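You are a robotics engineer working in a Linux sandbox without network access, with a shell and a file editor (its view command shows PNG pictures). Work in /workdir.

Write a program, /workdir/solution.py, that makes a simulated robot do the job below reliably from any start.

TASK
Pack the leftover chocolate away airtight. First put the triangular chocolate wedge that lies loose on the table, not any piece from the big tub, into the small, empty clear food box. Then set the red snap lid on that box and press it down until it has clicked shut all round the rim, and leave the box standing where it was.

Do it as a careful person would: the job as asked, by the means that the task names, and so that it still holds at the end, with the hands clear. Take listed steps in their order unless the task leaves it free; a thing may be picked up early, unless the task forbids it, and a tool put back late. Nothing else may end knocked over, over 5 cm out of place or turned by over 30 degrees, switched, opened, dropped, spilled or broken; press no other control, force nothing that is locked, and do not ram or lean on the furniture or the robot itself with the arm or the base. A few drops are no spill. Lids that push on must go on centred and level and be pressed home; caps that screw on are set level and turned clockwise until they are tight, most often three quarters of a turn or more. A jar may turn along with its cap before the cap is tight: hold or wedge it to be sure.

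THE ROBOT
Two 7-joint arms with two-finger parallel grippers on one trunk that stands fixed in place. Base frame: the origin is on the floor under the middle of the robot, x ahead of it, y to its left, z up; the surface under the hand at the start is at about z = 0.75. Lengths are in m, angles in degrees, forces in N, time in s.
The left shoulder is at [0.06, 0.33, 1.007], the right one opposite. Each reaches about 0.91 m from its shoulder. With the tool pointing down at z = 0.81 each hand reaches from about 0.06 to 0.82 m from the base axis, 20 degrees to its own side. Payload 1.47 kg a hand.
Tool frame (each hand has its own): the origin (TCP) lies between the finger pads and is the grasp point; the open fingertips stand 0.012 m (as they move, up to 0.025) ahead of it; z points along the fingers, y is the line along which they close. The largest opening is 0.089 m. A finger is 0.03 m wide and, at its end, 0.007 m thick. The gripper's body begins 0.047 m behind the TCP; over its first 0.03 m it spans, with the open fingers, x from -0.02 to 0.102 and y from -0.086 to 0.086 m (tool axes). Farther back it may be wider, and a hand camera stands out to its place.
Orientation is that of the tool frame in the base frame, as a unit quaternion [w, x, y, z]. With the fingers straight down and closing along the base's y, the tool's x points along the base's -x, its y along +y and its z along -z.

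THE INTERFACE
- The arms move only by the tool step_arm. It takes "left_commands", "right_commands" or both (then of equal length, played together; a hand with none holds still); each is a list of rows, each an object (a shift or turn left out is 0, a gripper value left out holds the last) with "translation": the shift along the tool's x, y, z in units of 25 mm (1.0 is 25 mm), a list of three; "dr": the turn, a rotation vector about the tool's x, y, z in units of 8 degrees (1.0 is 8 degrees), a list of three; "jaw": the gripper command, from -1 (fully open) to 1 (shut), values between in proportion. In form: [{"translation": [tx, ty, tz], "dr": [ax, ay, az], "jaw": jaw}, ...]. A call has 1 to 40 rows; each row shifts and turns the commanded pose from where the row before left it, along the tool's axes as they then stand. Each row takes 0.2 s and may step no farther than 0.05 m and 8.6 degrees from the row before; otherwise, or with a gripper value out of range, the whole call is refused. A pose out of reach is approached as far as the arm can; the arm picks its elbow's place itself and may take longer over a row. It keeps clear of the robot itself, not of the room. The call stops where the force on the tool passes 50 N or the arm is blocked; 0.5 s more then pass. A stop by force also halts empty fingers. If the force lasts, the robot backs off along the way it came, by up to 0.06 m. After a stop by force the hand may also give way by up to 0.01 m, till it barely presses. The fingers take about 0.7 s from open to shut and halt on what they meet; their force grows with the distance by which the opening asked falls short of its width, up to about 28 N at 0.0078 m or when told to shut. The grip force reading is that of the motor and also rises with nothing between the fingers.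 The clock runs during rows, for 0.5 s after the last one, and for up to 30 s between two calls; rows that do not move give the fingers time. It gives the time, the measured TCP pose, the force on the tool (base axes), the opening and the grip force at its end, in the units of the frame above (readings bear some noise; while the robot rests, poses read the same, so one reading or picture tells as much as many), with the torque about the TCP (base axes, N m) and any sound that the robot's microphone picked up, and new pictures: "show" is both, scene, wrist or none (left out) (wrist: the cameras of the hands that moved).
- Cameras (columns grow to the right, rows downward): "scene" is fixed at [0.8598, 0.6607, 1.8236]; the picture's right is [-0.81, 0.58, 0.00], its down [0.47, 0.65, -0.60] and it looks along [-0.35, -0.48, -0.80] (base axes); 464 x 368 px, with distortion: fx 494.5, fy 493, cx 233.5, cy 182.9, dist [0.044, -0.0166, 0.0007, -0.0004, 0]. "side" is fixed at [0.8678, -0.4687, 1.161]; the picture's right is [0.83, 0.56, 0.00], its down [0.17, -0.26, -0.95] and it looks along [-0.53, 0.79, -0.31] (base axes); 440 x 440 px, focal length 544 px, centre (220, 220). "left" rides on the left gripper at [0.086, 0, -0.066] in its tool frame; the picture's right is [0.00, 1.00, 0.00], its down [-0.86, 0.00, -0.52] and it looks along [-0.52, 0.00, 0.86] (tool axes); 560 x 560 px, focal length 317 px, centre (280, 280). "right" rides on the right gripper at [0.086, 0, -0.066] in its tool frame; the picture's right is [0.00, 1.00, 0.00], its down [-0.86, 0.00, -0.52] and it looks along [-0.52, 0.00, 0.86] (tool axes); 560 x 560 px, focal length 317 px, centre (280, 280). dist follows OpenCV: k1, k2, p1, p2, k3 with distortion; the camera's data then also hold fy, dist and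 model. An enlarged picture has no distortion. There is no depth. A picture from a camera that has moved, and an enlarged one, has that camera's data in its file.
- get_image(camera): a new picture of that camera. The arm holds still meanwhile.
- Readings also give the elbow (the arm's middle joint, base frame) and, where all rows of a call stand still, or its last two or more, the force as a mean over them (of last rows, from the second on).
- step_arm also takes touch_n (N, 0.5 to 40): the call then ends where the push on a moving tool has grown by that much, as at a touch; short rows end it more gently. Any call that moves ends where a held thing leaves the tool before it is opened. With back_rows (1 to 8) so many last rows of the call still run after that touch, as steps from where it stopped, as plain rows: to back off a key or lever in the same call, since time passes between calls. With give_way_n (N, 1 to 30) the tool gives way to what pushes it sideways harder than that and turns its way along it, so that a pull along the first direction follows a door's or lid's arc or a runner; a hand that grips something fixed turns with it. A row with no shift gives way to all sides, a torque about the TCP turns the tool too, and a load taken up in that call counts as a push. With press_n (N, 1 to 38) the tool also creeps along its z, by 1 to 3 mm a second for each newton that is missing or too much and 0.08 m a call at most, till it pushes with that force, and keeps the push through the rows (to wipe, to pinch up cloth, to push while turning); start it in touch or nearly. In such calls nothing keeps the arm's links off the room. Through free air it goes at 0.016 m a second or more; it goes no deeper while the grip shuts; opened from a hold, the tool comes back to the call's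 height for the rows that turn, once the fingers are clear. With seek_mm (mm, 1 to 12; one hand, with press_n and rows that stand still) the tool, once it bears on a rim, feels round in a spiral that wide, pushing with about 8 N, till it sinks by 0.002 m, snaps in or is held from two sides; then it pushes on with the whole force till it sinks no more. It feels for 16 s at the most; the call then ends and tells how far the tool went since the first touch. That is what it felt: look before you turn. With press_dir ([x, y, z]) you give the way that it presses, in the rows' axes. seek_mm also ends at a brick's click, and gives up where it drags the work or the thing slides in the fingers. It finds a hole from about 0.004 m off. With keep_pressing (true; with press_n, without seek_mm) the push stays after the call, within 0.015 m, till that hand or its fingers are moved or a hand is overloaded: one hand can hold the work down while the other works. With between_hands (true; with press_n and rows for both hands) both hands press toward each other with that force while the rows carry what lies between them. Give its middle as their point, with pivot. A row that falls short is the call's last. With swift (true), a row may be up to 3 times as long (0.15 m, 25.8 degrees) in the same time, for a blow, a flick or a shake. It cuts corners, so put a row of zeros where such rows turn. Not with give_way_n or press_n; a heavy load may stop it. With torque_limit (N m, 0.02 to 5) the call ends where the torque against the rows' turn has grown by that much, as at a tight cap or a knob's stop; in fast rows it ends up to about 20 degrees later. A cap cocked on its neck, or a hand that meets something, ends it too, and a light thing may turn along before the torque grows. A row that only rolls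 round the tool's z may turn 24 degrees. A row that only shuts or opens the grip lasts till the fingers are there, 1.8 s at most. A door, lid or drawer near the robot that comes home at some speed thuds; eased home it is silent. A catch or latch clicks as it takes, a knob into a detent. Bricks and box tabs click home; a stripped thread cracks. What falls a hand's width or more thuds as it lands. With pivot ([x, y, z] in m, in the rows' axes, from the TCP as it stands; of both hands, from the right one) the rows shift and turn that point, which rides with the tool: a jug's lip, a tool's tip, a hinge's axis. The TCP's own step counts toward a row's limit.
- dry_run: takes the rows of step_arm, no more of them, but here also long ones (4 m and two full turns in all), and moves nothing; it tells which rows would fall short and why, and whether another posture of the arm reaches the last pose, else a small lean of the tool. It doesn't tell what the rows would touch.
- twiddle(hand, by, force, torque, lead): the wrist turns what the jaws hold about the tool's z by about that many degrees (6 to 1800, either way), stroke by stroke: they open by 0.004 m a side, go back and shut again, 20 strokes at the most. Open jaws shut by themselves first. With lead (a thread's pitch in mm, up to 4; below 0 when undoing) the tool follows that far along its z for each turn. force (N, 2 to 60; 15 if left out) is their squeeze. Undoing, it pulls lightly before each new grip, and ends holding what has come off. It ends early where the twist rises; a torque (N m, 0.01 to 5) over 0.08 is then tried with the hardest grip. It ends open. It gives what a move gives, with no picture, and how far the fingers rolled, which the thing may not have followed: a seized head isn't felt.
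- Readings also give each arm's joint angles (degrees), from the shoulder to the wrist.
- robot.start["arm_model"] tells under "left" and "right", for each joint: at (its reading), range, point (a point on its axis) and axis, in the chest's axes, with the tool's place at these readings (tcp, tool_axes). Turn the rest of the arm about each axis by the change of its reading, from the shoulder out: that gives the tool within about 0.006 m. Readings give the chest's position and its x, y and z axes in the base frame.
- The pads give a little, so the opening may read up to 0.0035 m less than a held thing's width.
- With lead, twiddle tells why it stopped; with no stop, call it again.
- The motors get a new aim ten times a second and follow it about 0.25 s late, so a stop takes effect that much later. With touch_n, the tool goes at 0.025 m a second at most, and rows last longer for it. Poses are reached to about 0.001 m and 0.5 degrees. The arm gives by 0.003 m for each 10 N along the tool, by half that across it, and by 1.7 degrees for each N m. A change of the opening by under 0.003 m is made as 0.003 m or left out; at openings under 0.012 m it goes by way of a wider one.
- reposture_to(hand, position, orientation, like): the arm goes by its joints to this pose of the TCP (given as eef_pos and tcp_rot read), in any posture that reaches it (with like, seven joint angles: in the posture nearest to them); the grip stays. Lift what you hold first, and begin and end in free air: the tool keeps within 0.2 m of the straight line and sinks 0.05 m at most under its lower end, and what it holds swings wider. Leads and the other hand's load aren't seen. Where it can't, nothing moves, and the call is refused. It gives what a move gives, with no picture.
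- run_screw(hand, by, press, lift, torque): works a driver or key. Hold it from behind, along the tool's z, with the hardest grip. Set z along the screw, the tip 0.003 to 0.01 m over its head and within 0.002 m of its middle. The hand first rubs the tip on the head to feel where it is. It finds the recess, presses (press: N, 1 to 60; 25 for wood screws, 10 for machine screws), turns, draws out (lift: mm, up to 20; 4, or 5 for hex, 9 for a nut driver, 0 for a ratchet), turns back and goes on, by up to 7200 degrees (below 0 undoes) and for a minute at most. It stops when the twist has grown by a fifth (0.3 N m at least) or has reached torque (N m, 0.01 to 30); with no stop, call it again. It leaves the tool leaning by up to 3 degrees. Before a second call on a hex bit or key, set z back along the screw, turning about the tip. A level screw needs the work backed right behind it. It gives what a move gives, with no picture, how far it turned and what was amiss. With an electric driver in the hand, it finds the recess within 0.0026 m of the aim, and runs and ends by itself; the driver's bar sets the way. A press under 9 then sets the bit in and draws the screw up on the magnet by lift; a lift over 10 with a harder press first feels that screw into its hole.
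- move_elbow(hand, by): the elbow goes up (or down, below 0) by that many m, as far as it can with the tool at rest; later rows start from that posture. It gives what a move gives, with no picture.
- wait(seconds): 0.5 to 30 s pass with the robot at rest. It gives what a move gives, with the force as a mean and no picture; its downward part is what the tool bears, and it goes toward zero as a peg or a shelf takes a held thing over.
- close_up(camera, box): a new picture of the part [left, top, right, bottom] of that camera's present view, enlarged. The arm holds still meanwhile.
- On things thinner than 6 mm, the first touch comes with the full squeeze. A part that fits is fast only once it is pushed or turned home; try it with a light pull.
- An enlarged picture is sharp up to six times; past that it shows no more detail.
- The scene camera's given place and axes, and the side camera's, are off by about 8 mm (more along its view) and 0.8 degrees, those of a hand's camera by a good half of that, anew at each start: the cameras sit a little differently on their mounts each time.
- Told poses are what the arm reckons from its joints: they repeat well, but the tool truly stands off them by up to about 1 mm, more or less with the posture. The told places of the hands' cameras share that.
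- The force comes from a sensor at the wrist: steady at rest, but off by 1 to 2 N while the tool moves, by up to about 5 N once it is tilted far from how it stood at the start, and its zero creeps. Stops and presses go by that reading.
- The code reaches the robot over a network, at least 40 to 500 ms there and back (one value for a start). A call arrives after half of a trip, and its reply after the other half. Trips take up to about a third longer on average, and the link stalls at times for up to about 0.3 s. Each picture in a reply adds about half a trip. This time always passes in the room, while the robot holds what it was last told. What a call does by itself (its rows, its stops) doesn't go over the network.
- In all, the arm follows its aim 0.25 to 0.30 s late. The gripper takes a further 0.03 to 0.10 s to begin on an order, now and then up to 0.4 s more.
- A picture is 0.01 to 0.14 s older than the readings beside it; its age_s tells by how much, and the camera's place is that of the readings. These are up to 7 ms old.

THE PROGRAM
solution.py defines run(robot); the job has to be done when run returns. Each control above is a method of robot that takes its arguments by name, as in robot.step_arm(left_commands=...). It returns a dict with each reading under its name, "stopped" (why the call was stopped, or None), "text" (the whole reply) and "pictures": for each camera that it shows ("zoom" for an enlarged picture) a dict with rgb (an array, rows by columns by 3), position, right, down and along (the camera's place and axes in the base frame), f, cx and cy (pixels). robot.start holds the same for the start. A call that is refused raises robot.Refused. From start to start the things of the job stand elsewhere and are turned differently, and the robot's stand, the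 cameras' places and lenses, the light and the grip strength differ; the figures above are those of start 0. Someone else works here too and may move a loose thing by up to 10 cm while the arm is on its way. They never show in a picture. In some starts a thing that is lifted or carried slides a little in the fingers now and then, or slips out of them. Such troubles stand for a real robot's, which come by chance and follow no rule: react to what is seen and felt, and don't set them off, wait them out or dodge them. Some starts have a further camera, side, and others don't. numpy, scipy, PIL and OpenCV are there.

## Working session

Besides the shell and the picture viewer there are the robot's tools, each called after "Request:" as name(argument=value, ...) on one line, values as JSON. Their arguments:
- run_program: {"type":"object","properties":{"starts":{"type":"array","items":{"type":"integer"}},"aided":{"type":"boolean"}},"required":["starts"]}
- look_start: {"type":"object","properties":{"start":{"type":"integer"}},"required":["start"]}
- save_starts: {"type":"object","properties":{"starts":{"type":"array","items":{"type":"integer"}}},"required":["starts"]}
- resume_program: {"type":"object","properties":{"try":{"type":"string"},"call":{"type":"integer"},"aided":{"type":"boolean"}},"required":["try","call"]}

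Start 0 reads:
t: 0.0
left_eef_pos: [0.4167, 0.3344, 1.0765]
left_tcp_rot: [0.001, 0.0, 1.0, -0.002]
left_wrist_force: [0.0, 0.0, 0.0]
left_torque: [0.0, 0.0, 0.0]
left_gripper_width: 0.0888
left_gripper_force: 0.0
left_joint angles: [-59.5, -35.9, 42.4, 120.9, 23.5, 87.5, 155.9]
left_elbow: [0.0189, 0.1911, 1.2669]
right_eef_pos: [0.458, -0.0723, 1.047]
right_tcp_rot: [0.0, 0.001, 1.0, 0.0]
right_wrist_force: [0.0, 0.0, 0.0]
right_torque: [0.0, 0.0, 0.0]
right_gripper_width: 0.0888
right_gripper_force: 0.1
right_joint angles: [29.0, -1.1, 3.9, 105.0, 0.0, 76.1, -147.0]
right_elbow: [0.099, -0.304, 1.3011]
chest position: [0.0001, -0.0001, 1.0069]
chest axes: [[1.0, -0.0002, 0.0], [0.0002, 1.0, 0.0], [0.0, 0.0, 1.0]]
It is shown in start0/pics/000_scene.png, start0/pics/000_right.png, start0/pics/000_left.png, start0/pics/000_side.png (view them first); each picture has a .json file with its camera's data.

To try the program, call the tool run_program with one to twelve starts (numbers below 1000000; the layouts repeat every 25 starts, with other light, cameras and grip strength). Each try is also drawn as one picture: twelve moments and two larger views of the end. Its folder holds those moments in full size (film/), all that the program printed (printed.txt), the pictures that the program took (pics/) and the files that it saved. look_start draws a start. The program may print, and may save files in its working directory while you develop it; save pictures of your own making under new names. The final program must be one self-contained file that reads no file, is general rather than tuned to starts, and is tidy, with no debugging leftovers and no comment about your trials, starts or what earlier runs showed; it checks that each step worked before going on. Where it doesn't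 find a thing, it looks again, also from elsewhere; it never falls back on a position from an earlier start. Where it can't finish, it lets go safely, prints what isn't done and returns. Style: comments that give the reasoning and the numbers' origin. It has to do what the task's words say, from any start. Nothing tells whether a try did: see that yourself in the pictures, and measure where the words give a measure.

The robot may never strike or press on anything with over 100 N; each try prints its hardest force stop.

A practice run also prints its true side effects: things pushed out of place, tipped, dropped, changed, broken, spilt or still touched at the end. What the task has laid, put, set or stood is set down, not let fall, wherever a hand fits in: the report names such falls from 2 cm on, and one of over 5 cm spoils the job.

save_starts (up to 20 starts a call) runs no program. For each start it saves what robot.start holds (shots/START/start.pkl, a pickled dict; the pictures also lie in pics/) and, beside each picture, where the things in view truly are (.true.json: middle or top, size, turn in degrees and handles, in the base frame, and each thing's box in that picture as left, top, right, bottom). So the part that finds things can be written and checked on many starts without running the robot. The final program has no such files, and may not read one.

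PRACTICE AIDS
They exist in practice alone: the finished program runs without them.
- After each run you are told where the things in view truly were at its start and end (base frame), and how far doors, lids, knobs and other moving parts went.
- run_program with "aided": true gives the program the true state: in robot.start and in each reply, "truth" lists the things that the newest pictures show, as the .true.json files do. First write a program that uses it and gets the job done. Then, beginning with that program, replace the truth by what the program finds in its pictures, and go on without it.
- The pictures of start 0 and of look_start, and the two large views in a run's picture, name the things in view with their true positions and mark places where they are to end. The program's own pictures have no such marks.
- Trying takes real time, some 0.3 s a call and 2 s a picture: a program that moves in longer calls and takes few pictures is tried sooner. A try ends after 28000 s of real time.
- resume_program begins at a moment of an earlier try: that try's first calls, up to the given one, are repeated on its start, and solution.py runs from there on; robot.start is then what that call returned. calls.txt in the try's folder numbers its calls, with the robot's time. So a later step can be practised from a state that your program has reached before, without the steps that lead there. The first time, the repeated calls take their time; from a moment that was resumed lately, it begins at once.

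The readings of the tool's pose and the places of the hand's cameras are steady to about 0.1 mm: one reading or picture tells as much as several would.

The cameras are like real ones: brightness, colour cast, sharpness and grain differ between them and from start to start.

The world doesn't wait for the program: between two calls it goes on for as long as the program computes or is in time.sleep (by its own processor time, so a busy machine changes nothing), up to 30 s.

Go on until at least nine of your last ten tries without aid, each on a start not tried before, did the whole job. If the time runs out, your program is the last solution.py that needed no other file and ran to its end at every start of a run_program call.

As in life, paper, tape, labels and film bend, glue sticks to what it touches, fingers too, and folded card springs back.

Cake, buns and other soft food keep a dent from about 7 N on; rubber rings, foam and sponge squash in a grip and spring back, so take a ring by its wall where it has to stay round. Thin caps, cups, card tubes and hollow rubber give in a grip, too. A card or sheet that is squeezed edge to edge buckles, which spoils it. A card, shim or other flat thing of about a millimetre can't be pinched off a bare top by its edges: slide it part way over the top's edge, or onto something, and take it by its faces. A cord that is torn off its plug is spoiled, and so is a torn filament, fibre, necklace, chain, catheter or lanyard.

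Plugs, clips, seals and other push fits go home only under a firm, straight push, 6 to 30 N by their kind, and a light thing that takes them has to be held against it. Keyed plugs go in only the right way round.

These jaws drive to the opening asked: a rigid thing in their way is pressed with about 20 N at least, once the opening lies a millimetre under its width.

```bash
cd /workdir; ls -laR . | head -50; cat start0/pics/*.json; nproc; python3 -V; python3 -c "import cv2, scipy, numpy; print(cv2.__version__, scipy.__version__, numpy.__version__)"
```

```text
.:
total 16
drwxr-xr-x  4 agent agent 4096 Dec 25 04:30 .
drwxr-xr-x 22 root  root  4096 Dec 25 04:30 ..
drwxr-xr-x  2 agent agent 4096 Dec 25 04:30 pics
drwxr-xr-x  3 agent agent 4096 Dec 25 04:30 start0

./pics:
total 8
drwxr-xr-x 2 agent agent 4096 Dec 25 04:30 .
drwxr-xr-x 4 agent agent 4096 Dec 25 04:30 ..

./start0:
total 12
drwxr-xr-x 3 agent agent 4096 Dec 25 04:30 .
drwxr-xr-x 4 agent agent 4096 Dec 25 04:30 ..
drwxr-xr-x 2 agent agent 4096 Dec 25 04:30 pics

./start0/pics:
total 1384
drwxr-xr-x 2 agent agent   4096 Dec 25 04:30 .
drwxr-xr-x 3 agent agent   4096 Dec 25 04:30 ..
-rw-r--r-- 1 agent agent    196 Jan  1  1970 000_left.json
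-rw-r--r-- 1 agent agent 418169 Jan  1  1970 000_left.png
-rw-r--r-- 1 agent agent    197 Jan  1  1970 000_right.json
-rw-r--r-- 1 agent agent 432680 Jan  1  1970 000_right.png
-rw-r--r-- 1 agent agent    275 Jan  1  1970 000_scene.json
-rw-r--r-- 1 agent agent 225326 Jan  1  1970 000_scene.png
-rw-r--r-- 1 agent agent    197 Jan  1  1970 000_side.json
-rw-r--r-- 1 agent agent 306306 Jan  1  1970 000_side.png
{"position": [0.3299, 0.3346, 1.1429], "right": [0.0002, 1.0, -0.0025], "down": [0.8552, 0.0011, 0.5182], "along": [0.5182, -0.0023, -0.8552], "f": 317.4, "cx": 280.0, "cy": 280.0, "age_s": 0.025}{"position": [0.372, -0.0728, 1.1125], "right": [0.0011, 1.0, -0.0003], "down": [0.8556, -0.0007, 0.5176], "along": [0.5176, -0.0008, -0.8556], "f": 317.4, "cx": 280.0, "cy": 280.0, "age_s": 0.032}{"position": [0.8598, 0.6607, 1.8236], "right": [-0.8132, 0.582, 0.0], "down": [0.4675, 0.6532, -0.5957], "along": [-0.3467, -0.4844, -0.8032], "f": 494.5, "cx": 233.5, "cy": 182.9, "fy": 493.0, "dist": [0.044, -0.0166, 0.0007, -0.0004, 0], "model": "radial", "age_s": 0.097}{"position": [0.8678, -0.4687, 1.161], "right": [0.8303, 0.5574, 0.0], "down": [0.1737, -0.2588, -0.9502], "along": [-0.5296, 0.7889, -0.3117], "f": 544.0, "cx": 220.0, "cy": 220.0, "age_s": 0.113}2
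Python 3.13.15
4.12.0 1.16.1 2.3.5
```

View /workdir/start0/pics/000_scene.png

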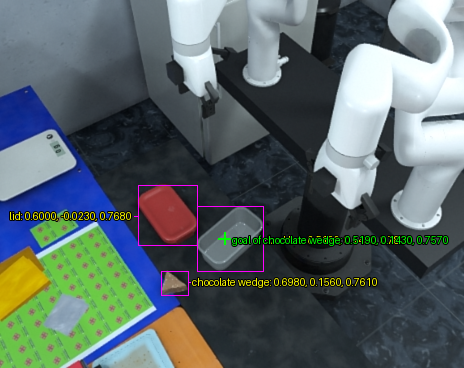

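View /workdir/start0/pics/000_right.png

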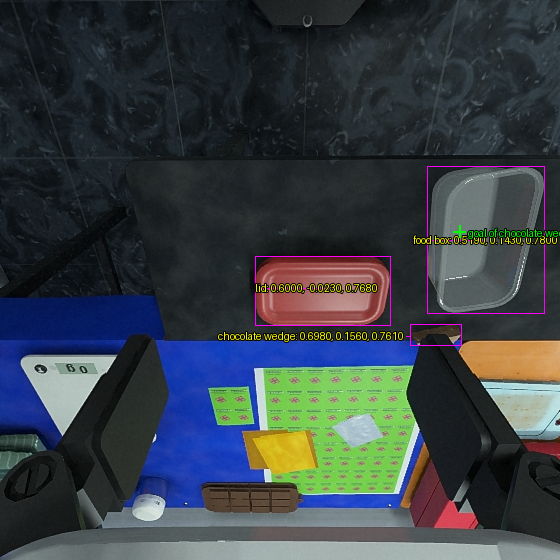

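View /workdir/start0/pics/000_left.png

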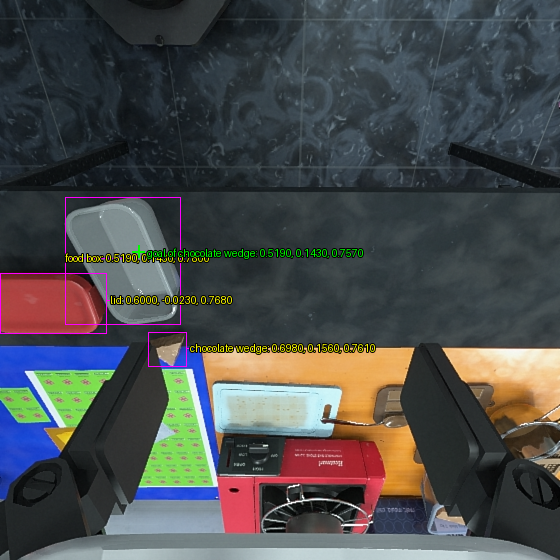

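View /workdir/start0/pics/000_side.png

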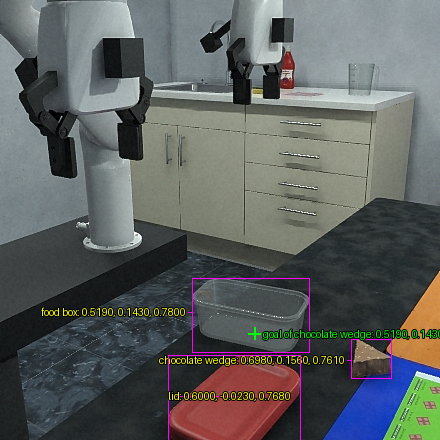

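Request:
save_starts(starts=[0,1,2,3,4,5,6,7,8,9,10,11,12,13,14,15,16,17,18,19])

```text
shots/0: start.pkl, pics/000_scene.true.json, pics/000_right.true.json, pics/000_left.true.json, pics/000_side.true.json
shots/1: start.pkl, pics/000_scene.true.json, pics/000_right.true.json, pics/000_left.true.json, pics/000_side.true.json
shots/2: start.pkl, pics/000_scene.true.json, pics/000_right.true.json, pics/000_left.true.json, pics/000_side.true.json
shots/3: start.pkl, pics/000_scene.true.json, pics/000_right.true.json, pics/000_left.true.json, pics/000_side.true.json
shots/4: start.pkl, pics/000_scene.true.json, pics/000_right.true.json, pics/000_left.true.json, pics/000_side.true.json
shots/5: start.pkl, pics/000_scene.true.json, pics/000_right.true.json, pics/000_left.true.json, pics/000_side.true.json
shots/6: start.pkl, pics/000_scene.true.json, pics/000_right.true.json, pics/000_left.true.json, pics/000_side.true.json
shots/7: start.pkl, pics/000_scene.true.json, pics/000_right.true.json, pics/000_left.true.json, pics/000_side.true.json
shots/8: start.pkl, pics/000_scene.true.json, pics/000_right.true.json, pics/000_left.true.json, pics/000_side.true.json
shots/9: start.pkl, pics/000_scene.true.json, pics/000_right.true.json, pics/000_left.true.json, pics/000_side.true.json
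shots/10: start.pkl, pics/000_scene.true.json, pics/000_right.true.json, pics/000_left.true.json, pics/000_side.true.json
shots/11: start.pkl, pics/000_scene.true.json, pics/000_right.true.json, pics/000_left.true.json, pics/000_side.true.json
shots/12: start.pkl, pics/000_scene.true.json, pics/000_right.true.json, pics/000_left.true.json, pics/000_side.true.json
shots/13: start.pkl, pics/000_scene.true.json, pics/000_right.true.json, pics/000_left.true.json, pics/000_side.true.json
shots/14: start.pkl, pics/000_scene.true.json, pics/000_right.true.json, pics/000_left.true.json, pics/000_side.true.json
shots/15: start.pkl, pics/000_scene.true.json, pics/000_right.true.json, pics/000_left.true.json, pics/000_side.true.json
shots/16: start.pkl, pics/000_scene.true.json, pics/000_right.true.json, pics/000_left.true.json, pics/000_side.true.json
shots/17: start.pkl, pics/000_scene.true.json, pics/000_right.true.json, pics/000_left.true.json, pics/000_side.true.json
shots/18: start.pkl, pics/000_scene.true.json, pics/000_right.true.json, pics/000_left.true.json, pics/000_side.true.json
shots/19: start.pkl, pics/000_scene.true.json, pics/000_right.true.json, pics/000_left.true.json, pics/000_side.true.json
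```

```bash
cd /workdir; ls shots/0 shots/0/pics; cat shots/0/pics/000_scene.true.json; echo; cat shots/0/pics/000_right.true.json; echo; python3 -c "
import pickle
d=pickle.load(open('shots/0/start.pkl','rb'))
for k,v in d.items():
    if k=='pictures':
        for c,p in v.items(): print(c,{a:(b if a!='rgb' else b.shape) for a,b in p.items()})
    else: print(k,repr(v))
"
```

```text
shots/0:
pics
start.pkl

shots/0/pics:
000_left.json
000_left.png
000_left.true.json
000_right.json
000_right.png
000_right.true.json
000_scene.json
000_scene.png
000_scene.true.json
000_side.json
000_side.png
000_side.true.json
{"time_s": 0.0, "things": [{"name": "chocolate wedge", "centre": [0.698, 0.156, 0.761], "size": [0.053, 0.068, 0.023], "yaw": 20.0, "tilt": 0, "foot_top_z": [0.75, 0.773], "box": [161, 271, 188, 295]}, {"name": "food box", "centre": [0.519, 0.143, 0.78], "size": [0.162, 0.09, 0.061], "yaw": -170.0, "tilt": 0, "foot_top_z": [0.75, 0.811], "box": [197, 206, 263, 271]}, {"name": "lid", "centre": [0.6, -0.023, 0.768], "size": [0.17, 0.098, 0.017], "yaw": -90.0, "tilt": 0, "foot_top_z": [0.76, 0.777], "box": [138, 185, 197, 245]}]}
{"time_s": 0.0, "things": [{"name": "chocolate wedge", "centre": [0.698, 0.156, 0.761], "size": [0.053, 0.068, 0.023], "yaw": 20.0, "tilt": 0, "foot_top_z": [0.75, 0.773], "box": [410, 324, 461, 345]}, {"name": "food box", "centre": [0.519, 0.143, 0.78], "size": [0.162, 0.09, 0.061], "yaw": -170.0, "tilt": 0, "foot_top_z": [0.75, 0.811], "box": [427, 166, 544, 313]}, {"name": "lid", "centre": [0.6, -0.023, 0.768], "size": [0.17, 0.098, 0.017], "yaw": -90.0, "tilt": 0, "foot_top_z": [0.76, 0.777], "box": [255, 256, 390, 325]}]}
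stopped None
text 't: 0.0\nleft_eef_pos: [0.4167, 0.3344, 1.0765]\nleft_tcp_rot: [0.001, 0.0, 1.0, -0.002]\nleft_wrist_force: [0.0, 0.0, 0.0]\nleft_torque: [0.0, 0.0, 0.0]\nleft_gripper_width: 0.0888\nleft_gripper_force: 0.0\nleft_joint angles: [-59.5, -35.9, 42.4, 120.9, 23.5, 87.5, 155.9]\nleft_elbow: [0.0189, 0.1911, 1.2669]\nright_eef_pos: [0.458, -0.0723, 1.047]\nright_tcp_rot: [0.0, 0.001, 1.0, 0.0]\nright_wrist_force: [0.0, 0.0, 0.0]\nright_torque: [0.0, 0.0, 0.0]\nright_gripper_width: 0.0888\nright_gripper_force: 0.1\nright_joint angles: [29.0, -1.1, 3.9, 105.0, 0.0, 76.1, -147.0]\nright_elbow: [0.099, -0.304, 1.3011]\nchest position: [0.0001, -0.0001, 1.0069]\nchest axes: [[1.0, -0.0002, 0.0], [0.0002, 1.0, 0.0], [0.0, 0.0, 1.0]]'
t 0.0
left_eef_pos [0.4167, 0.3344, 1.0765]
left_tcp_rot [0.001, 0.0, 1.0, -0.002]
left_wrist_force [0.0, 0.0, 0.0]
left_torque [0.0, 0.0, 0.0]
left_gripper_width 0.0888
left_gripper_force 0.0
left_joint angles [-59.5, -35.9, 42.4, 120.9, 23.5, 87.5, 155.9]
left_elbow [0.0189, 0.1911, 1.2669]
right_eef_pos [0.458, -0.0723, 1.047]
right_tcp_rot [0.0, 0.001, 1.0, 0.0]
right_wrist_force [0.0, 0.0, 0.0]
right_torque [0.0, 0.0, 0.0]
right_gripper_width 0.0888
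right_gripper_force 0.1
right_joint angles [29.0, -1.1, 3.9, 105.0, 0.0, 76.1, -147.0]
right_elbow [0.099, -0.304, 1.3011]
chest position [0.0001, -0.0001, 1.0069]
chest axes [[1.0, -0.0002, 0.0], [0.0002, 1.0, 0.0], [0.0, 0.0, 1.0]]
scene {'position': array([0.8598, 0.6607, 1.8236]), 'right': array([-0.8132,  0.582 ,  0.    ]), 'down': array([ 0.4675,  0.6532, -0.5957]), 'along': array([-0.3467, -0.4844, -0.8032]), 'f': 494.5, 'cx': 233.5, 'cy': 182.9, 'fy': 493.0, 'dist': array([ 0.044 , -0.0166,  0.0007, -0.0004,  0.    ]), 'model': 'radial', 'age_s': 0.097, 'rgb': (368, 464, 3)}
right {'position': array([ 0.372 , -0.0728,  1.1125]), 'right': array([ 1.1e-03,  1.0e+00, -3.0e-04]), 'down': array([ 8.556e-01, -7.000e-04,  5.176e-01]), 'along': array([ 5.176e-01, -8.000e-04, -8.556e-01]), 'f': 317.4, 'cx': 280.0, 'cy': 280.0, 'age_s': 0.032, 'rgb': (560, 560, 3)}
left {'position': array([0.3299, 0.3346, 1.1429]), 'right': array([ 2.0e-04,  1.0e+00, -2.5e-03]), 'down': array([0.8552, 0.0011, 0.5182]), 'along': array([ 0.5182, -0.0023, -0.8552]), 'f': 317.4, 'cx': 280.0, 'cy': 280.0, 'age_s': 0.025, 'rgb': (560, 560, 3)}
side {'position': array([ 0.8678, -0.4687,  1.161 ]), 'right': array([0.8303, 0.5574, 0.    ]), 'down': array([ 0.1737, -0.2588, -0.9502]), 'along': array([-0.5296,  0.7889, -0.3117]), 'f': 544.0, 'cx': 220.0, 'cy': 220.0, 'age_s': 0.113, 'rgb': (440, 440, 3)}
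arm_model {'left': {'at': [-59.48, -35.91, 42.36, 120.86, 23.47, 87.51, 155.86], 'range': [[-175.0, 175.0], [-116.0, 118.0], [-175.0, 175.0], [-3.0, 181.0], [-175.0, 175.0], [-95.0, 178.0], [-175.0, 175.0]], 'point': [[0.06, 0.33, 0.0], [0.06, 0.33, 0.0], [-0.0273, 0.182, 0.2373], [0.0192, 0.1911, 0.2601], [0.3468, 0.3041, 0.3163], [0.3468, 0.3041, 0.3163], [0.4163, 0.3349, 0.2193]], 'axis': [[0.0, 0.0, -1.0], [-0.8614, 0.5079, 0.0], [0.2979, 0.5052, -0.81], [-0.3594, 0.8454, 0.3952], [-0.9119, -0.408, 0.0435], [-0.4085, 0.9128, -0.003], [-0.0011, 0.0027, 1.0]], 'slides': [False, False, False, False, False, False, False], 'tcp': [0.4165, 0.3345, 0.0695], 'tool_axes': [[-1.0, 0.0005, -0.0011], [0.0005, 1.0, -0.0027], [0.0011, -0.0027, -1.0]]}, 'right': {'at': [28.99, -1.08, 3.94, 104.99, 0.05, 76.1, -147.03], 'range': [[-175.0, 175.0], [-116.0, 118.0], [-175.0, 175.0], [-3.0, 181.0], [-175.0, 175.0], [-95.0, 178.0], [-175.0, 175.0]], 'point': [[0.06, -0.33, 0.0], [0.06, -0.33, 0.0], [0.0551, -0.3327, 0.2929], [0.0992, -0.3042, 0.2939], [0.3939, -0.1134, 0.2868], [0.3939, -0.1134, 0.2868], [0.4577, -0.0721, 0.1898]], 'axis': [[0.0, 0.0, 1.0], [-0.4846, 0.8747, 0.0], [-0.0166, -0.0092, 0.9998], [-0.5435, 0.8394, -0.0013], [0.815, 0.5273, -0.2404], [-0.5433, 0.8395, -0.0005], [0.0002, -0.0005, -1.0]], 'slides': [False, False, False, False, False, False, False], 'tcp': [0.4578, -0.0722, 0.04], 'tool_axes': [[-1.0, 0.0011, -0.0002], [0.0011, 1.0, -0.0005], [0.0002, -0.0005, -1.0]]}}
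```

Request:
save_starts(starts=[20,21,22,23,24,25,26,27,28,29,30,31,32,33,34,35,36,37,38,39])

```text
shots/20: start.pkl, pics/000_scene.true.json, pics/000_right.true.json, pics/000_left.true.json, pics/000_side.true.json
shots/21: start.pkl, pics/000_scene.true.json, pics/000_right.true.json, pics/000_left.true.json, pics/000_side.true.json
shots/22: start.pkl, pics/000_scene.true.json, pics/000_right.true.json, pics/000_left.true.json, pics/000_side.true.json
shots/23: start.pkl, pics/000_scene.true.json, pics/000_right.true.json, pics/000_left.true.json, pics/000_side.true.json
shots/24: start.pkl, pics/000_scene.true.json, pics/000_right.true.json, pics/000_left.true.json, pics/000_side.true.json
shots/25: start.pkl, pics/000_scene.true.json, pics/000_right.true.json, pics/000_left.true.json, pics/000_side.true.json
shots/26: start.pkl, pics/000_scene.true.json, pics/000_right.true.json, pics/000_left.true.json, pics/000_side.true.json
shots/27: start.pkl, pics/000_scene.true.json, pics/000_right.true.json, pics/000_left.true.json, pics/000_side.true.json
shots/28: start.pkl, pics/000_scene.true.json, pics/000_right.true.json, pics/000_left.true.json, pics/000_side.true.json
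shots/29: start.pkl, pics/000_scene.true.json, pics/000_right.true.json, pics/000_left.true.json, pics/000_side.true.json
shots/30: start.pkl, pics/000_scene.true.json, pics/000_right.true.json, pics/000_left.true.json, pics/000_side.true.json
shots/31: start.pkl, pics/000_scene.true.json, pics/000_right.true.json, pics/000_left.true.json, pics/000_side.true.json
shots/32: start.pkl, pics/000_scene.true.json, pics/000_right.true.json, pics/000_left.true.json, pics/000_side.true.json
shots/33: start.pkl, pics/000_scene.true.json, pics/000_right.true.json, pics/000_left.true.json, pics/000_side.true.json
shots/34: start.pkl, pics/000_scene.true.json, pics/000_right.true.json, pics/000_left.true.json, pics/000_side.true.json
shots/35: start.pkl, pics/000_scene.true.json, pics/000_right.true.json, pics/000_left.true.json, pics/000_side.true.json
shots/36: start.pkl, pics/000_scene.true.json, pics/000_right.true.json, pics/000_left.true.json, pics/000_side.true.json
shots/37: start.pkl, pics/000_scene.true.json, pics/000_right.true.json, pics/000_left.true.json, pics/000_side.true.json
shots/38: start.pkl, pics/000_scene.true.json, pics/000_right.true.json, pics/000_left.true.json, pics/000_side.true.json
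shots/39: start.pkl, pics/000_scene.true.json, pics/000_right.true.json, pics/000_left.true.json, pics/000_side.true.json
```

```bash
cd /workdir; mkdir -p dev view; cat > dev/summ.py <<'E'
import pickle, json, glob, numpy as np, cv2
for s in range(40):
    d=pickle.load(open(f'shots/{s}/start.pkl','rb'))
    T={}
    for f in glob.glob(f'shots/{s}/pics/*.true.json'):
        for t in json.load(open(f))['things']: T[t['name']]=t
    print(s, 'L',d['left_eef_pos'],'R',d['right_eef_pos'], list(d.get('pictures',d).keys()) if 'pictures' in d else [k for k in ('scene','side','left','right') if k in d])
    for n,t in T.items(): print('    ',n,t['centre'],t['size'],t['yaw'],t['tilt'],t['foot_top_z'])
E
python3 dev/summ.py
cat > dev/mont.py <<'E'
import cv2,numpy as np,sys
for cam,cols,rng in (('scene',4,range(12)),('scene',4,range(12,25))):
    ims=[cv2.imread(f'shots/{s}/pics/000_{cam}.png') for s in rng]
    h=max(i.shape[0] for i in ims); w=max(i.shape[1] for i in ims)
    rows=(len(ims)+cols-1)//cols
    M=np.zeros((rows*h,cols*w,3),np.uint8)
    for k,(i,s) in enumerate(zip(ims,rng)):
        cv2.putText(i,str(s),(5,20),0,0.7,(0,255,255),2)
        M[k//cols*h:k//cols*h+i.shape[0],k%cols*w:k%cols*w+i.shape[1]]=i
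    cv2.imwrite(f'view/m_{cam}_{rng[0]}.png',M)
E
python3 dev/mont.py
```

```text
0 L [0.4167, 0.3344, 1.0765] R [0.458, -0.0723, 1.047] ['scene', 'right', 'left', 'side']
     chocolate wedge [0.698, 0.156, 0.761] [0.053, 0.068, 0.023] 20.0 0 [0.75, 0.773]
     food box [0.519, 0.143, 0.78] [0.162, 0.09, 0.061] -170.0 0 [0.75, 0.811]
     lid [0.6, -0.023, 0.768] [0.17, 0.098, 0.017] -90.0 0 [0.76, 0.777]
1 L [0.4156, 0.3896, 1.0446] R [0.3895, -0.0414, 1.0939] ['scene', 'right', 'left', 'side']
     chocolate wedge [0.627, 0.454, 0.761] [0.053, 0.068, 0.023] -30.0 0 [0.75, 0.773]
     food box [0.594, 0.235, 0.78] [0.162, 0.09, 0.061] 159.0 0 [0.75, 0.811]
     lid [0.6, -0.104, 0.768] [0.17, 0.098, 0.017] -90.0 0 [0.76, 0.777]
2 L [0.3412, 0.1923, 1.1253] R [0.4278, -0.1773, 1.0726] ['scene', 'right', 'left', 'side']
     chocolate wedge [0.568, 0.103, 0.761] [0.053, 0.068, 0.023] 140.0 0 [0.75, 0.773]
     food box [0.699, 0.049, 0.78] [0.162, 0.09, 0.061] 118.0 0 [0.75, 0.811]
     lid [0.687, -0.2, 0.768] [0.17, 0.098, 0.017] -90.0 0 [0.76, 0.777]
3 L [0.4474, 0.6717, 1.0015] R [0.4154, -0.2022, 1.0323] ['scene', 'right', 'left', 'side']
     chocolate wedge [0.715, 0.282, 0.761] [0.053, 0.068, 0.023] 116.0 0 [0.75, 0.773]
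     food box [0.707, -0.056, 0.78] [0.162, 0.09, 0.061] -82.0 0 [0.75, 0.811]
     lid [0.544, -0.2, 0.768] [0.17, 0.098, 0.017] -90.0 0 [0.76, 0.777]
4 L [0.4015, 0.2812, 1.1196] R [0.4623, -0.0277, 1.0468] ['scene', 'right', 'left', 'side']
     chocolate wedge [0.661, 0.259, 0.761] [0.053, 0.068, 0.023] 143.0 0 [0.75, 0.773]
     food box [0.517, 0.192, 0.78] [0.162, 0.09, 0.061] -81.0 0 [0.75, 0.811]
     lid [0.6, -0.086, 0.768] [0.17, 0.098, 0.017] -90.0 0 [0.76, 0.777]
5 L [0.3945, 0.2422, 1.0604] R [0.4465, -0.122, 1.0509] ['scene', 'right', 'left', 'side']
     chocolate wedge [0.697, 0.175, 0.761] [0.053, 0.068, 0.023] 101.0 0 [0.75, 0.773]
     food box [0.516, 0.154, 0.78] [0.162, 0.09, 0.061] -151.0 0 [0.75, 0.811]
     lid [0.6, -0.037, 0.768] [0.17, 0.098, 0.017] -90.0 0 [0.76, 0.777]
6 L [0.3197, 0.6348, 1.1064] R [0.378, -0.1027, 1.1137] ['scene', 'right', 'left', 'side']
     chocolate wedge [0.665, 0.241, 0.761] [0.053, 0.068, 0.023] 172.0 0 [0.75, 0.773]
     food box [0.553, 0.087, 0.78] [0.162, 0.09, 0.061] 171.0 0 [0.75, 0.811]
     lid [0.55, -0.174, 0.768] [0.17, 0.098, 0.017] -90.0 0 [0.76, 0.777]
7 L [0.4221, 0.1901, 1.0747] R [0.3786, -0.1001, 1.07] ['scene', 'right', 'left', 'side']
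     chocolate wedge [0.677, 0.218, 0.761] [0.053, 0.068, 0.023] -1.0 0 [0.75, 0.773]
     food box [0.524, 0.045, 0.78] [0.162, 0.09, 0.061] 93.0 0 [0.75, 0.811]
     lid [0.495, -0.2, 0.768] [0.17, 0.098, 0.017] -90.0 0 [0.76, 0.777]
8 L [0.4071, 0.3456, 1.0503] R [0.3895, -0.0417, 1.0544] ['scene', 'right', 'left', 'side']
     chocolate wedge [0.525, 0.477, 0.761] [0.053, 0.068, 0.023] -11.0 0 [0.75, 0.773]
     food box [0.734, 0.251, 0.78] [0.162, 0.09, 0.061] -82.0 0 [0.75, 0.811]
     lid [0.65, -0.098, 0.768] [0.17, 0.098, 0.017] -90.0 0 [0.76, 0.777]
9 L [0.3918, 0.2468, 1.1184] R [0.3897, -0.0463, 1.0623] ['scene', 'right', 'left', 'side']
     chocolate wedge [0.541, 0.339, 0.761] [0.053, 0.068, 0.023] -146.0 0 [0.75, 0.773]
     food box [0.609, 0.161, 0.78] [0.162, 0.09, 0.061] -89.0 0 [0.75, 0.811]
     lid [0.65, -0.159, 0.768] [0.17, 0.098, 0.017] -90.0 0 [0.76, 0.777]
10 L [0.4515, 0.318, 1.0428] R [0.4626, -0.0148, 1.1276] ['scene', 'right', 'left', 'side']
     chocolate wedge [0.627, 0.391, 0.761] [0.053, 0.068, 0.023] 103.0 0 [0.75, 0.773]
     food box [0.639, 0.188, 0.78] [0.162, 0.09, 0.061] -109.0 0 [0.75, 0.811]
     lid [0.6, -0.011, 0.768] [0.17, 0.098, 0.017] -90.0 0 [0.76, 0.777]
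11 L [0.379, 0.2649, 1.0732] R [0.4567, -0.0746, 1.041] ['scene', 'right', 'left', 'side']
     chocolate wedge [0.506, 0.294, 0.761] [0.053, 0.068, 0.023] -120.0 0 [0.75, 0.773]
     food box [0.655, 0.255, 0.78] [0.162, 0.09, 0.061] 50.0 0 [0.75, 0.811]
     lid [0.641, -0.15, 0.768] [0.17, 0.098, 0.017] -90.0 0 [0.76, 0.777]
12 L [0.3961, 0.239, 1.0657] R [0.3778, -0.1023, 1.0762] ['scene', 'right', 'left', 'side']
     chocolate wedge [0.603, 0.267, 0.761] [0.053, 0.068, 0.023] -103.0 0 [0.75, 0.773]
     food box [0.451, 0.043, 0.78] [0.162, 0.09, 0.061] 92.0 0 [0.75, 0.811]
     lid [0.55, -0.14, 0.768] [0.17, 0.098, 0.017] -90.0 0 [0.76, 0.777]
13 L [0.4348, 0.4333, 1.0373] R [0.5059, -0.0778, 1.0619] ['scene', 'right', 'left', 'side']
     chocolate wedge [0.448, 0.032, 0.761] [0.053, 0.068, 0.023] -97.0 0 [0.75, 0.773]
     food box [0.46, 0.285, 0.78] [0.162, 0.09, 0.061] 11.0 0 [0.75, 0.811]
     lid [0.55, -0.129, 0.768] [0.17, 0.098, 0.017] -90.0 0 [0.76, 0.777]
14 L [0.4159, 0.2032, 1.063] R [0.3708, -0.127, 1.1274] ['scene', 'right', 'left', 'side']
     chocolate wedge [0.631, 0.071, 0.761] [0.053, 0.068, 0.023] -144.0 0 [0.75, 0.773]
     food box [0.491, 0.033, 0.78] [0.162, 0.09, 0.061] -104.0 0 [0.75, 0.811]
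     lid [0.532, -0.2, 0.768] [0.17, 0.098, 0.017] -90.0 0 [0.76, 0.777]
15 L [0.4591, 0.4606, 1.0485] R [0.3886, -0.0474, 1.0823] ['scene', 'right', 'left', 'side']
     chocolate wedge [0.551, 0.316, 0.761] [0.053, 0.068, 0.023] -168.0 0 [0.75, 0.773]
     food box [0.532, 0.214, 0.78] [0.162, 0.09, 0.061] -176.0 0 [0.75, 0.811]
     lid [0.6, -0.037, 0.768] [0.17, 0.098, 0.017] -90.0 0 [0.76, 0.777]
16 L [0.421, 0.3282, 1.027] R [0.4559, -0.0811, 1.0457] ['scene', 'right', 'left', 'side']
     chocolate wedge [0.765, 0.42, 0.761] [0.053, 0.068, 0.023] -65.0 0 [0.75, 0.773]
     food box [0.667, 0.127, 0.78] [0.162, 0.09, 0.061] -163.0 0 [0.75, 0.811]
     lid [0.65, -0.102, 0.768] [0.17, 0.098, 0.017] -90.0 0 [0.76, 0.777]
17 L [0.2413, 0.6871, 1.1286] R [0.4626, -0.0092, 1.0398] ['scene', 'right', 'left', 'side']
     chocolate wedge [0.656, 0.554, 0.761] [0.053, 0.068, 0.023] -143.0 0 [0.75, 0.773]
     food box [0.624, 0.203, 0.78] [0.162, 0.09, 0.061] -168.0 0 [0.75, 0.811]
     lid [0.6, -0.023, 0.768] [0.17, 0.098, 0.017] -90.0 0 [0.76, 0.777]
18 L [0.371, 0.125, 1.1209] R [0.4241, -0.1856, 1.0719] ['scene', 'right', 'left', 'side']
     chocolate wedge [0.556, -0.022, 0.761] [0.053, 0.068, 0.023] 44.0 0 [0.75, 0.773]
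     food box [0.677, 0.092, 0.78] [0.162, 0.09, 0.061] 100.0 0 [0.75, 0.811]
     lid [0.537, -0.2, 0.768] [0.17, 0.098, 0.017] -90.0 0 [0.76, 0.777]
19 L [0.3904, 0.2498, 1.098] R [0.3737, -0.1188, 1.1182] ['scene', 'right', 'left', 'side']
     chocolate wedge [0.573, 0.284, 0.761] [0.053, 0.068, 0.023] 80.0 0 [0.75, 0.773]
     food box [0.549, 0.1, 0.78] [0.162, 0.09, 0.061] -136.0 0 [0.75, 0.811]
     lid [0.6, -0.232, 0.763] [0.17, 0.098, 0.017] -90.0 4 [0.749, 0.777]
20 L [0.4041, 0.225, 1.0746] R [0.3872, -0.0587, 1.0659] ['scene', 'right', 'left', 'side']
     chocolate wedge [0.662, 0.242, 0.761] [0.053, 0.068, 0.023] -85.0 0 [0.75, 0.773]
     food box [0.506, 0.12, 0.78] [0.162, 0.09, 0.061] 54.0 0 [0.75, 0.811]
     lid [0.55, -0.134, 0.768] [0.17, 0.098, 0.017] -90.0 0 [0.76, 0.777]
21 L [0.475, 0.449, 1.0803] R [0.3903, -0.0369, 1.0871] ['scene', 'right', 'left', 'side']
     chocolate wedge [0.62, 0.355, 0.761] [0.053, 0.068, 0.023] -177.0 0 [0.75, 0.773]
     food box [0.571, 0.185, 0.78] [0.162, 0.09, 0.061] 120.0 0 [0.75, 0.811]
     lid [0.6, -0.097, 0.768] [0.17, 0.098, 0.017] -90.0 0 [0.76, 0.777]
22 L [0.3916, 0.3, 1.1008] R [0.3798, -0.0959, 1.0948] ['scene', 'right', 'left', 'side']
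     chocolate wedge [0.6, 0.327, 0.761] [0.053, 0.068, 0.023] 153.0 0 [0.75, 0.773]
     food box [0.623, 0.161, 0.78] [0.162, 0.09, 0.061] 158.0 0 [0.75, 0.811]
     lid [0.65, -0.096, 0.768] [0.17, 0.098, 0.017] -90.0 0 [0.76, 0.777]
23 L [0.3562, 0.1627, 1.107] R [0.3616, -0.1482, 1.1309] ['scene', 'right', 'left', 'side']
     chocolate wedge [0.605, 0.293, 0.761] [0.053, 0.068, 0.023] 144.0 0 [0.75, 0.773]
     food box [0.531, 0.038, 0.78] [0.162, 0.09, 0.061] -11.0 0 [0.75, 0.811]
     lid [0.427, -0.2, 0.768] [0.17, 0.098, 0.017] -90.0 0 [0.76, 0.777]
24 L [0.3876, 0.2524, 1.1229] R [0.3891, -0.0468, 1.0689] ['scene', 'right', 'left', 'side']
     chocolate wedge [0.713, 0.294, 0.761] [0.053, 0.068, 0.023] -175.0 0 [0.75, 0.773]
     food box [0.586, 0.129, 0.78] [0.162, 0.09, 0.061] -148.0 0 [0.75, 0.811]
     lid [0.65, -0.093, 0.768] [0.17, 0.098, 0.017] -90.0 0 [0.76, 0.777]
25 L [0.3853, 0.2563, 1.0864] R [0.4599, -0.0516, 1.1284] ['scene', 'right', 'left', 'side']
     chocolate wedge [0.698, 0.156, 0.761] [0.053, 0.068, 0.023] 20.0 0 [0.75, 0.773]
     food box [0.519, 0.143, 0.78] [0.162, 0.09, 0.061] -170.0 0 [0.75, 0.811]
     lid [0.6, -0.023, 0.768] [0.17, 0.098, 0.017] -90.0 0 [0.76, 0.777]
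26 L [0.4632, 0.4188, 1.0879] R [0.4624, -0.0042, 1.1115] ['scene', 'right', 'left', 'side']
     chocolate wedge [0.627, 0.454, 0.761] [0.053, 0.068, 0.023] -30.0 0 [0.75, 0.773]
     food box [0.594, 0.235, 0.78] [0.162, 0.09, 0.061] 159.0 0 [0.75, 0.811]
     lid [0.6, -0.104, 0.768] [0.17, 0.098, 0.017] -90.0 0 [0.76, 0.777]
27 L [0.357, 0.1608, 1.1246] R [0.3543, -0.1672, 1.118] ['scene', 'right', 'left', 'side']
     chocolate wedge [0.568, 0.103, 0.761] [0.053, 0.068, 0.023] 140.0 0 [0.75, 0.773]
     food box [0.699, 0.049, 0.78] [0.162, 0.09, 0.061] 118.0 0 [0.75, 0.811]
28 L [0.3604, 0.5957, 1.1152] R [0.4316, -0.1667, 1.0372] ['scene', 'right', 'left', 'side']
     chocolate wedge [0.715, 0.282, 0.761] [0.053, 0.068, 0.023] 116.0 0 [0.75, 0.773]
     food box [0.707, -0.056, 0.78] [0.162, 0.09, 0.061] -82.0 0 [0.75, 0.811]
     lid [0.544, -0.2, 0.768] [0.17, 0.098, 0.017] -90.0 0 [0.76, 0.777]
29 L [0.3873, 0.2532, 1.0609] R [0.3897, -0.0413, 1.0797] ['scene', 'right', 'left', 'side']
     chocolate wedge [0.661, 0.259, 0.761] [0.053, 0.068, 0.023] 143.0 0 [0.75, 0.773]
     food box [0.517, 0.192, 0.78] [0.162, 0.09, 0.061] -81.0 0 [0.75, 0.811]
     lid [0.6, -0.086, 0.768] [0.17, 0.098, 0.017] -90.0 0 [0.76, 0.777]
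30 L [0.3895, 0.2495, 1.0804] R [0.3842, -0.0758, 1.0731] ['scene', 'right', 'left', 'side']
     chocolate wedge [0.697, 0.175, 0.761] [0.053, 0.068, 0.023] 101.0 0 [0.75, 0.773]
     food box [0.516, 0.154, 0.78] [0.162, 0.09, 0.061] -151.0 0 [0.75, 0.811]
     lid [0.6, -0.037, 0.768] [0.17, 0.098, 0.017] -90.0 0 [0.76, 0.777]
31 L [0.4179, 0.1981, 1.0877] R [0.4332, -0.1632, 1.0343] ['scene', 'right', 'left', 'side']
     chocolate wedge [0.666, 0.241, 0.761] [0.053, 0.068, 0.023] 172.0 0 [0.75, 0.773]
     food box [0.553, 0.087, 0.78] [0.162, 0.09, 0.061] 171.0 0 [0.75, 0.811]
     lid [0.55, -0.174, 0.768] [0.17, 0.098, 0.017] -90.0 0 [0.76, 0.777]
32 L [0.4058, 0.2225, 1.0977] R [0.3593, -0.1551, 1.1039] ['scene', 'right', 'left', 'side']
     chocolate wedge [0.677, 0.218, 0.761] [0.053, 0.068, 0.023] -1.0 0 [0.75, 0.773]
     food box [0.524, 0.045, 0.78] [0.162, 0.09, 0.061] 94.0 0 [0.75, 0.811]
     lid [0.495, -0.2, 0.768] [0.17, 0.098, 0.017] -90.0 0 [0.76, 0.777]
33 L [0.46, 0.3513, 1.1121] R [0.5182, -0.0769, 1.0929] ['scene', 'right', 'left', 'side']
     chocolate wedge [0.525, 0.478, 0.761] [0.053, 0.068, 0.023] -11.0 0 [0.75, 0.773]
     food box [0.734, 0.251, 0.78] [0.162, 0.09, 0.061] -82.0 0 [0.75, 0.811]
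     lid [0.65, -0.098, 0.768] [0.17, 0.098, 0.017] -90.0 0 [0.76, 0.777]
34 L [0.3703, 0.2782, 1.1251] R [0.3808, -0.0897, 1.1114] ['scene', 'right', 'left', 'side']
     chocolate wedge [0.541, 0.34, 0.761] [0.053, 0.068, 0.023] -146.0 0 [0.75, 0.773]
     food box [0.609, 0.161, 0.78] [0.162, 0.09, 0.061] -89.0 0 [0.75, 0.811]
     lid [0.65, -0.159, 0.768] [0.17, 0.098, 0.017] -90.0 0 [0.76, 0.777]
35 L [0.3749, 0.3384, 1.0863] R [0.4624, -0.0214, 1.048] ['scene', 'right', 'left', 'side']
     chocolate wedge [0.628, 0.391, 0.761] [0.053, 0.068, 0.023] 103.0 0 [0.75, 0.773]
     food box [0.639, 0.188, 0.78] [0.162, 0.09, 0.061] -109.0 0 [0.75, 0.811]
     lid [0.6, -0.011, 0.768] [0.17, 0.098, 0.017] -90.0 0 [0.76, 0.777]
36 L [0.4163, 0.2894, 1.0431] R [0.4631, -0.0076, 1.0634] ['scene', 'right', 'left', 'side']
     chocolate wedge [0.506, 0.294, 0.761] [0.053, 0.068, 0.023] -120.0 0 [0.75, 0.773]
     food box [0.655, 0.255, 0.78] [0.162, 0.09, 0.061] 50.0 0 [0.75, 0.811]
     lid [0.641, -0.15, 0.768] [0.17, 0.098, 0.017] -90.0 0 [0.76, 0.777]
37 L [0.4217, 0.1893, 1.0217] R [0.4438, -0.1314, 1.0362] ['scene', 'right', 'left', 'side']
     chocolate wedge [0.603, 0.267, 0.761] [0.053, 0.068, 0.023] -103.0 0 [0.75, 0.773]
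     food box [0.451, 0.043, 0.78] [0.162, 0.09, 0.061] 92.0 0 [0.75, 0.811]
     lid [0.55, -0.14, 0.768] [0.17, 0.098, 0.017] -90.0 0 [0.76, 0.777]
38 L [0.3479, 0.3052, 1.117] R [0.462, -0.0195, 1.0544] ['scene', 'right', 'left', 'side']
     chocolate wedge [0.448, 0.031, 0.761] [0.053, 0.068, 0.023] -97.0 0 [0.75, 0.773]
     food box [0.46, 0.285, 0.78] [0.162, 0.09, 0.061] 11.0 0 [0.75, 0.811]
     lid [0.55, -0.129, 0.768] [0.17, 0.098, 0.017] -90.0 0 [0.76, 0.777]
39 L [0.3667, 0.1371, 1.1249] R [0.3434, -0.1878, 1.1155] ['scene', 'right', 'left', 'side']
     chocolate wedge [0.631, 0.071, 0.761] [0.053, 0.068, 0.023] -144.0 0 [0.75, 0.773]
     food box [0.491, 0.033, 0.78] [0.162, 0.09, 0.061] -104.0 0 [0.75, 0.811]
     lid [0.532, -0.2, 0.768] [0.17, 0.098, 0.017] -90.0 0 [0.76, 0.777]
```

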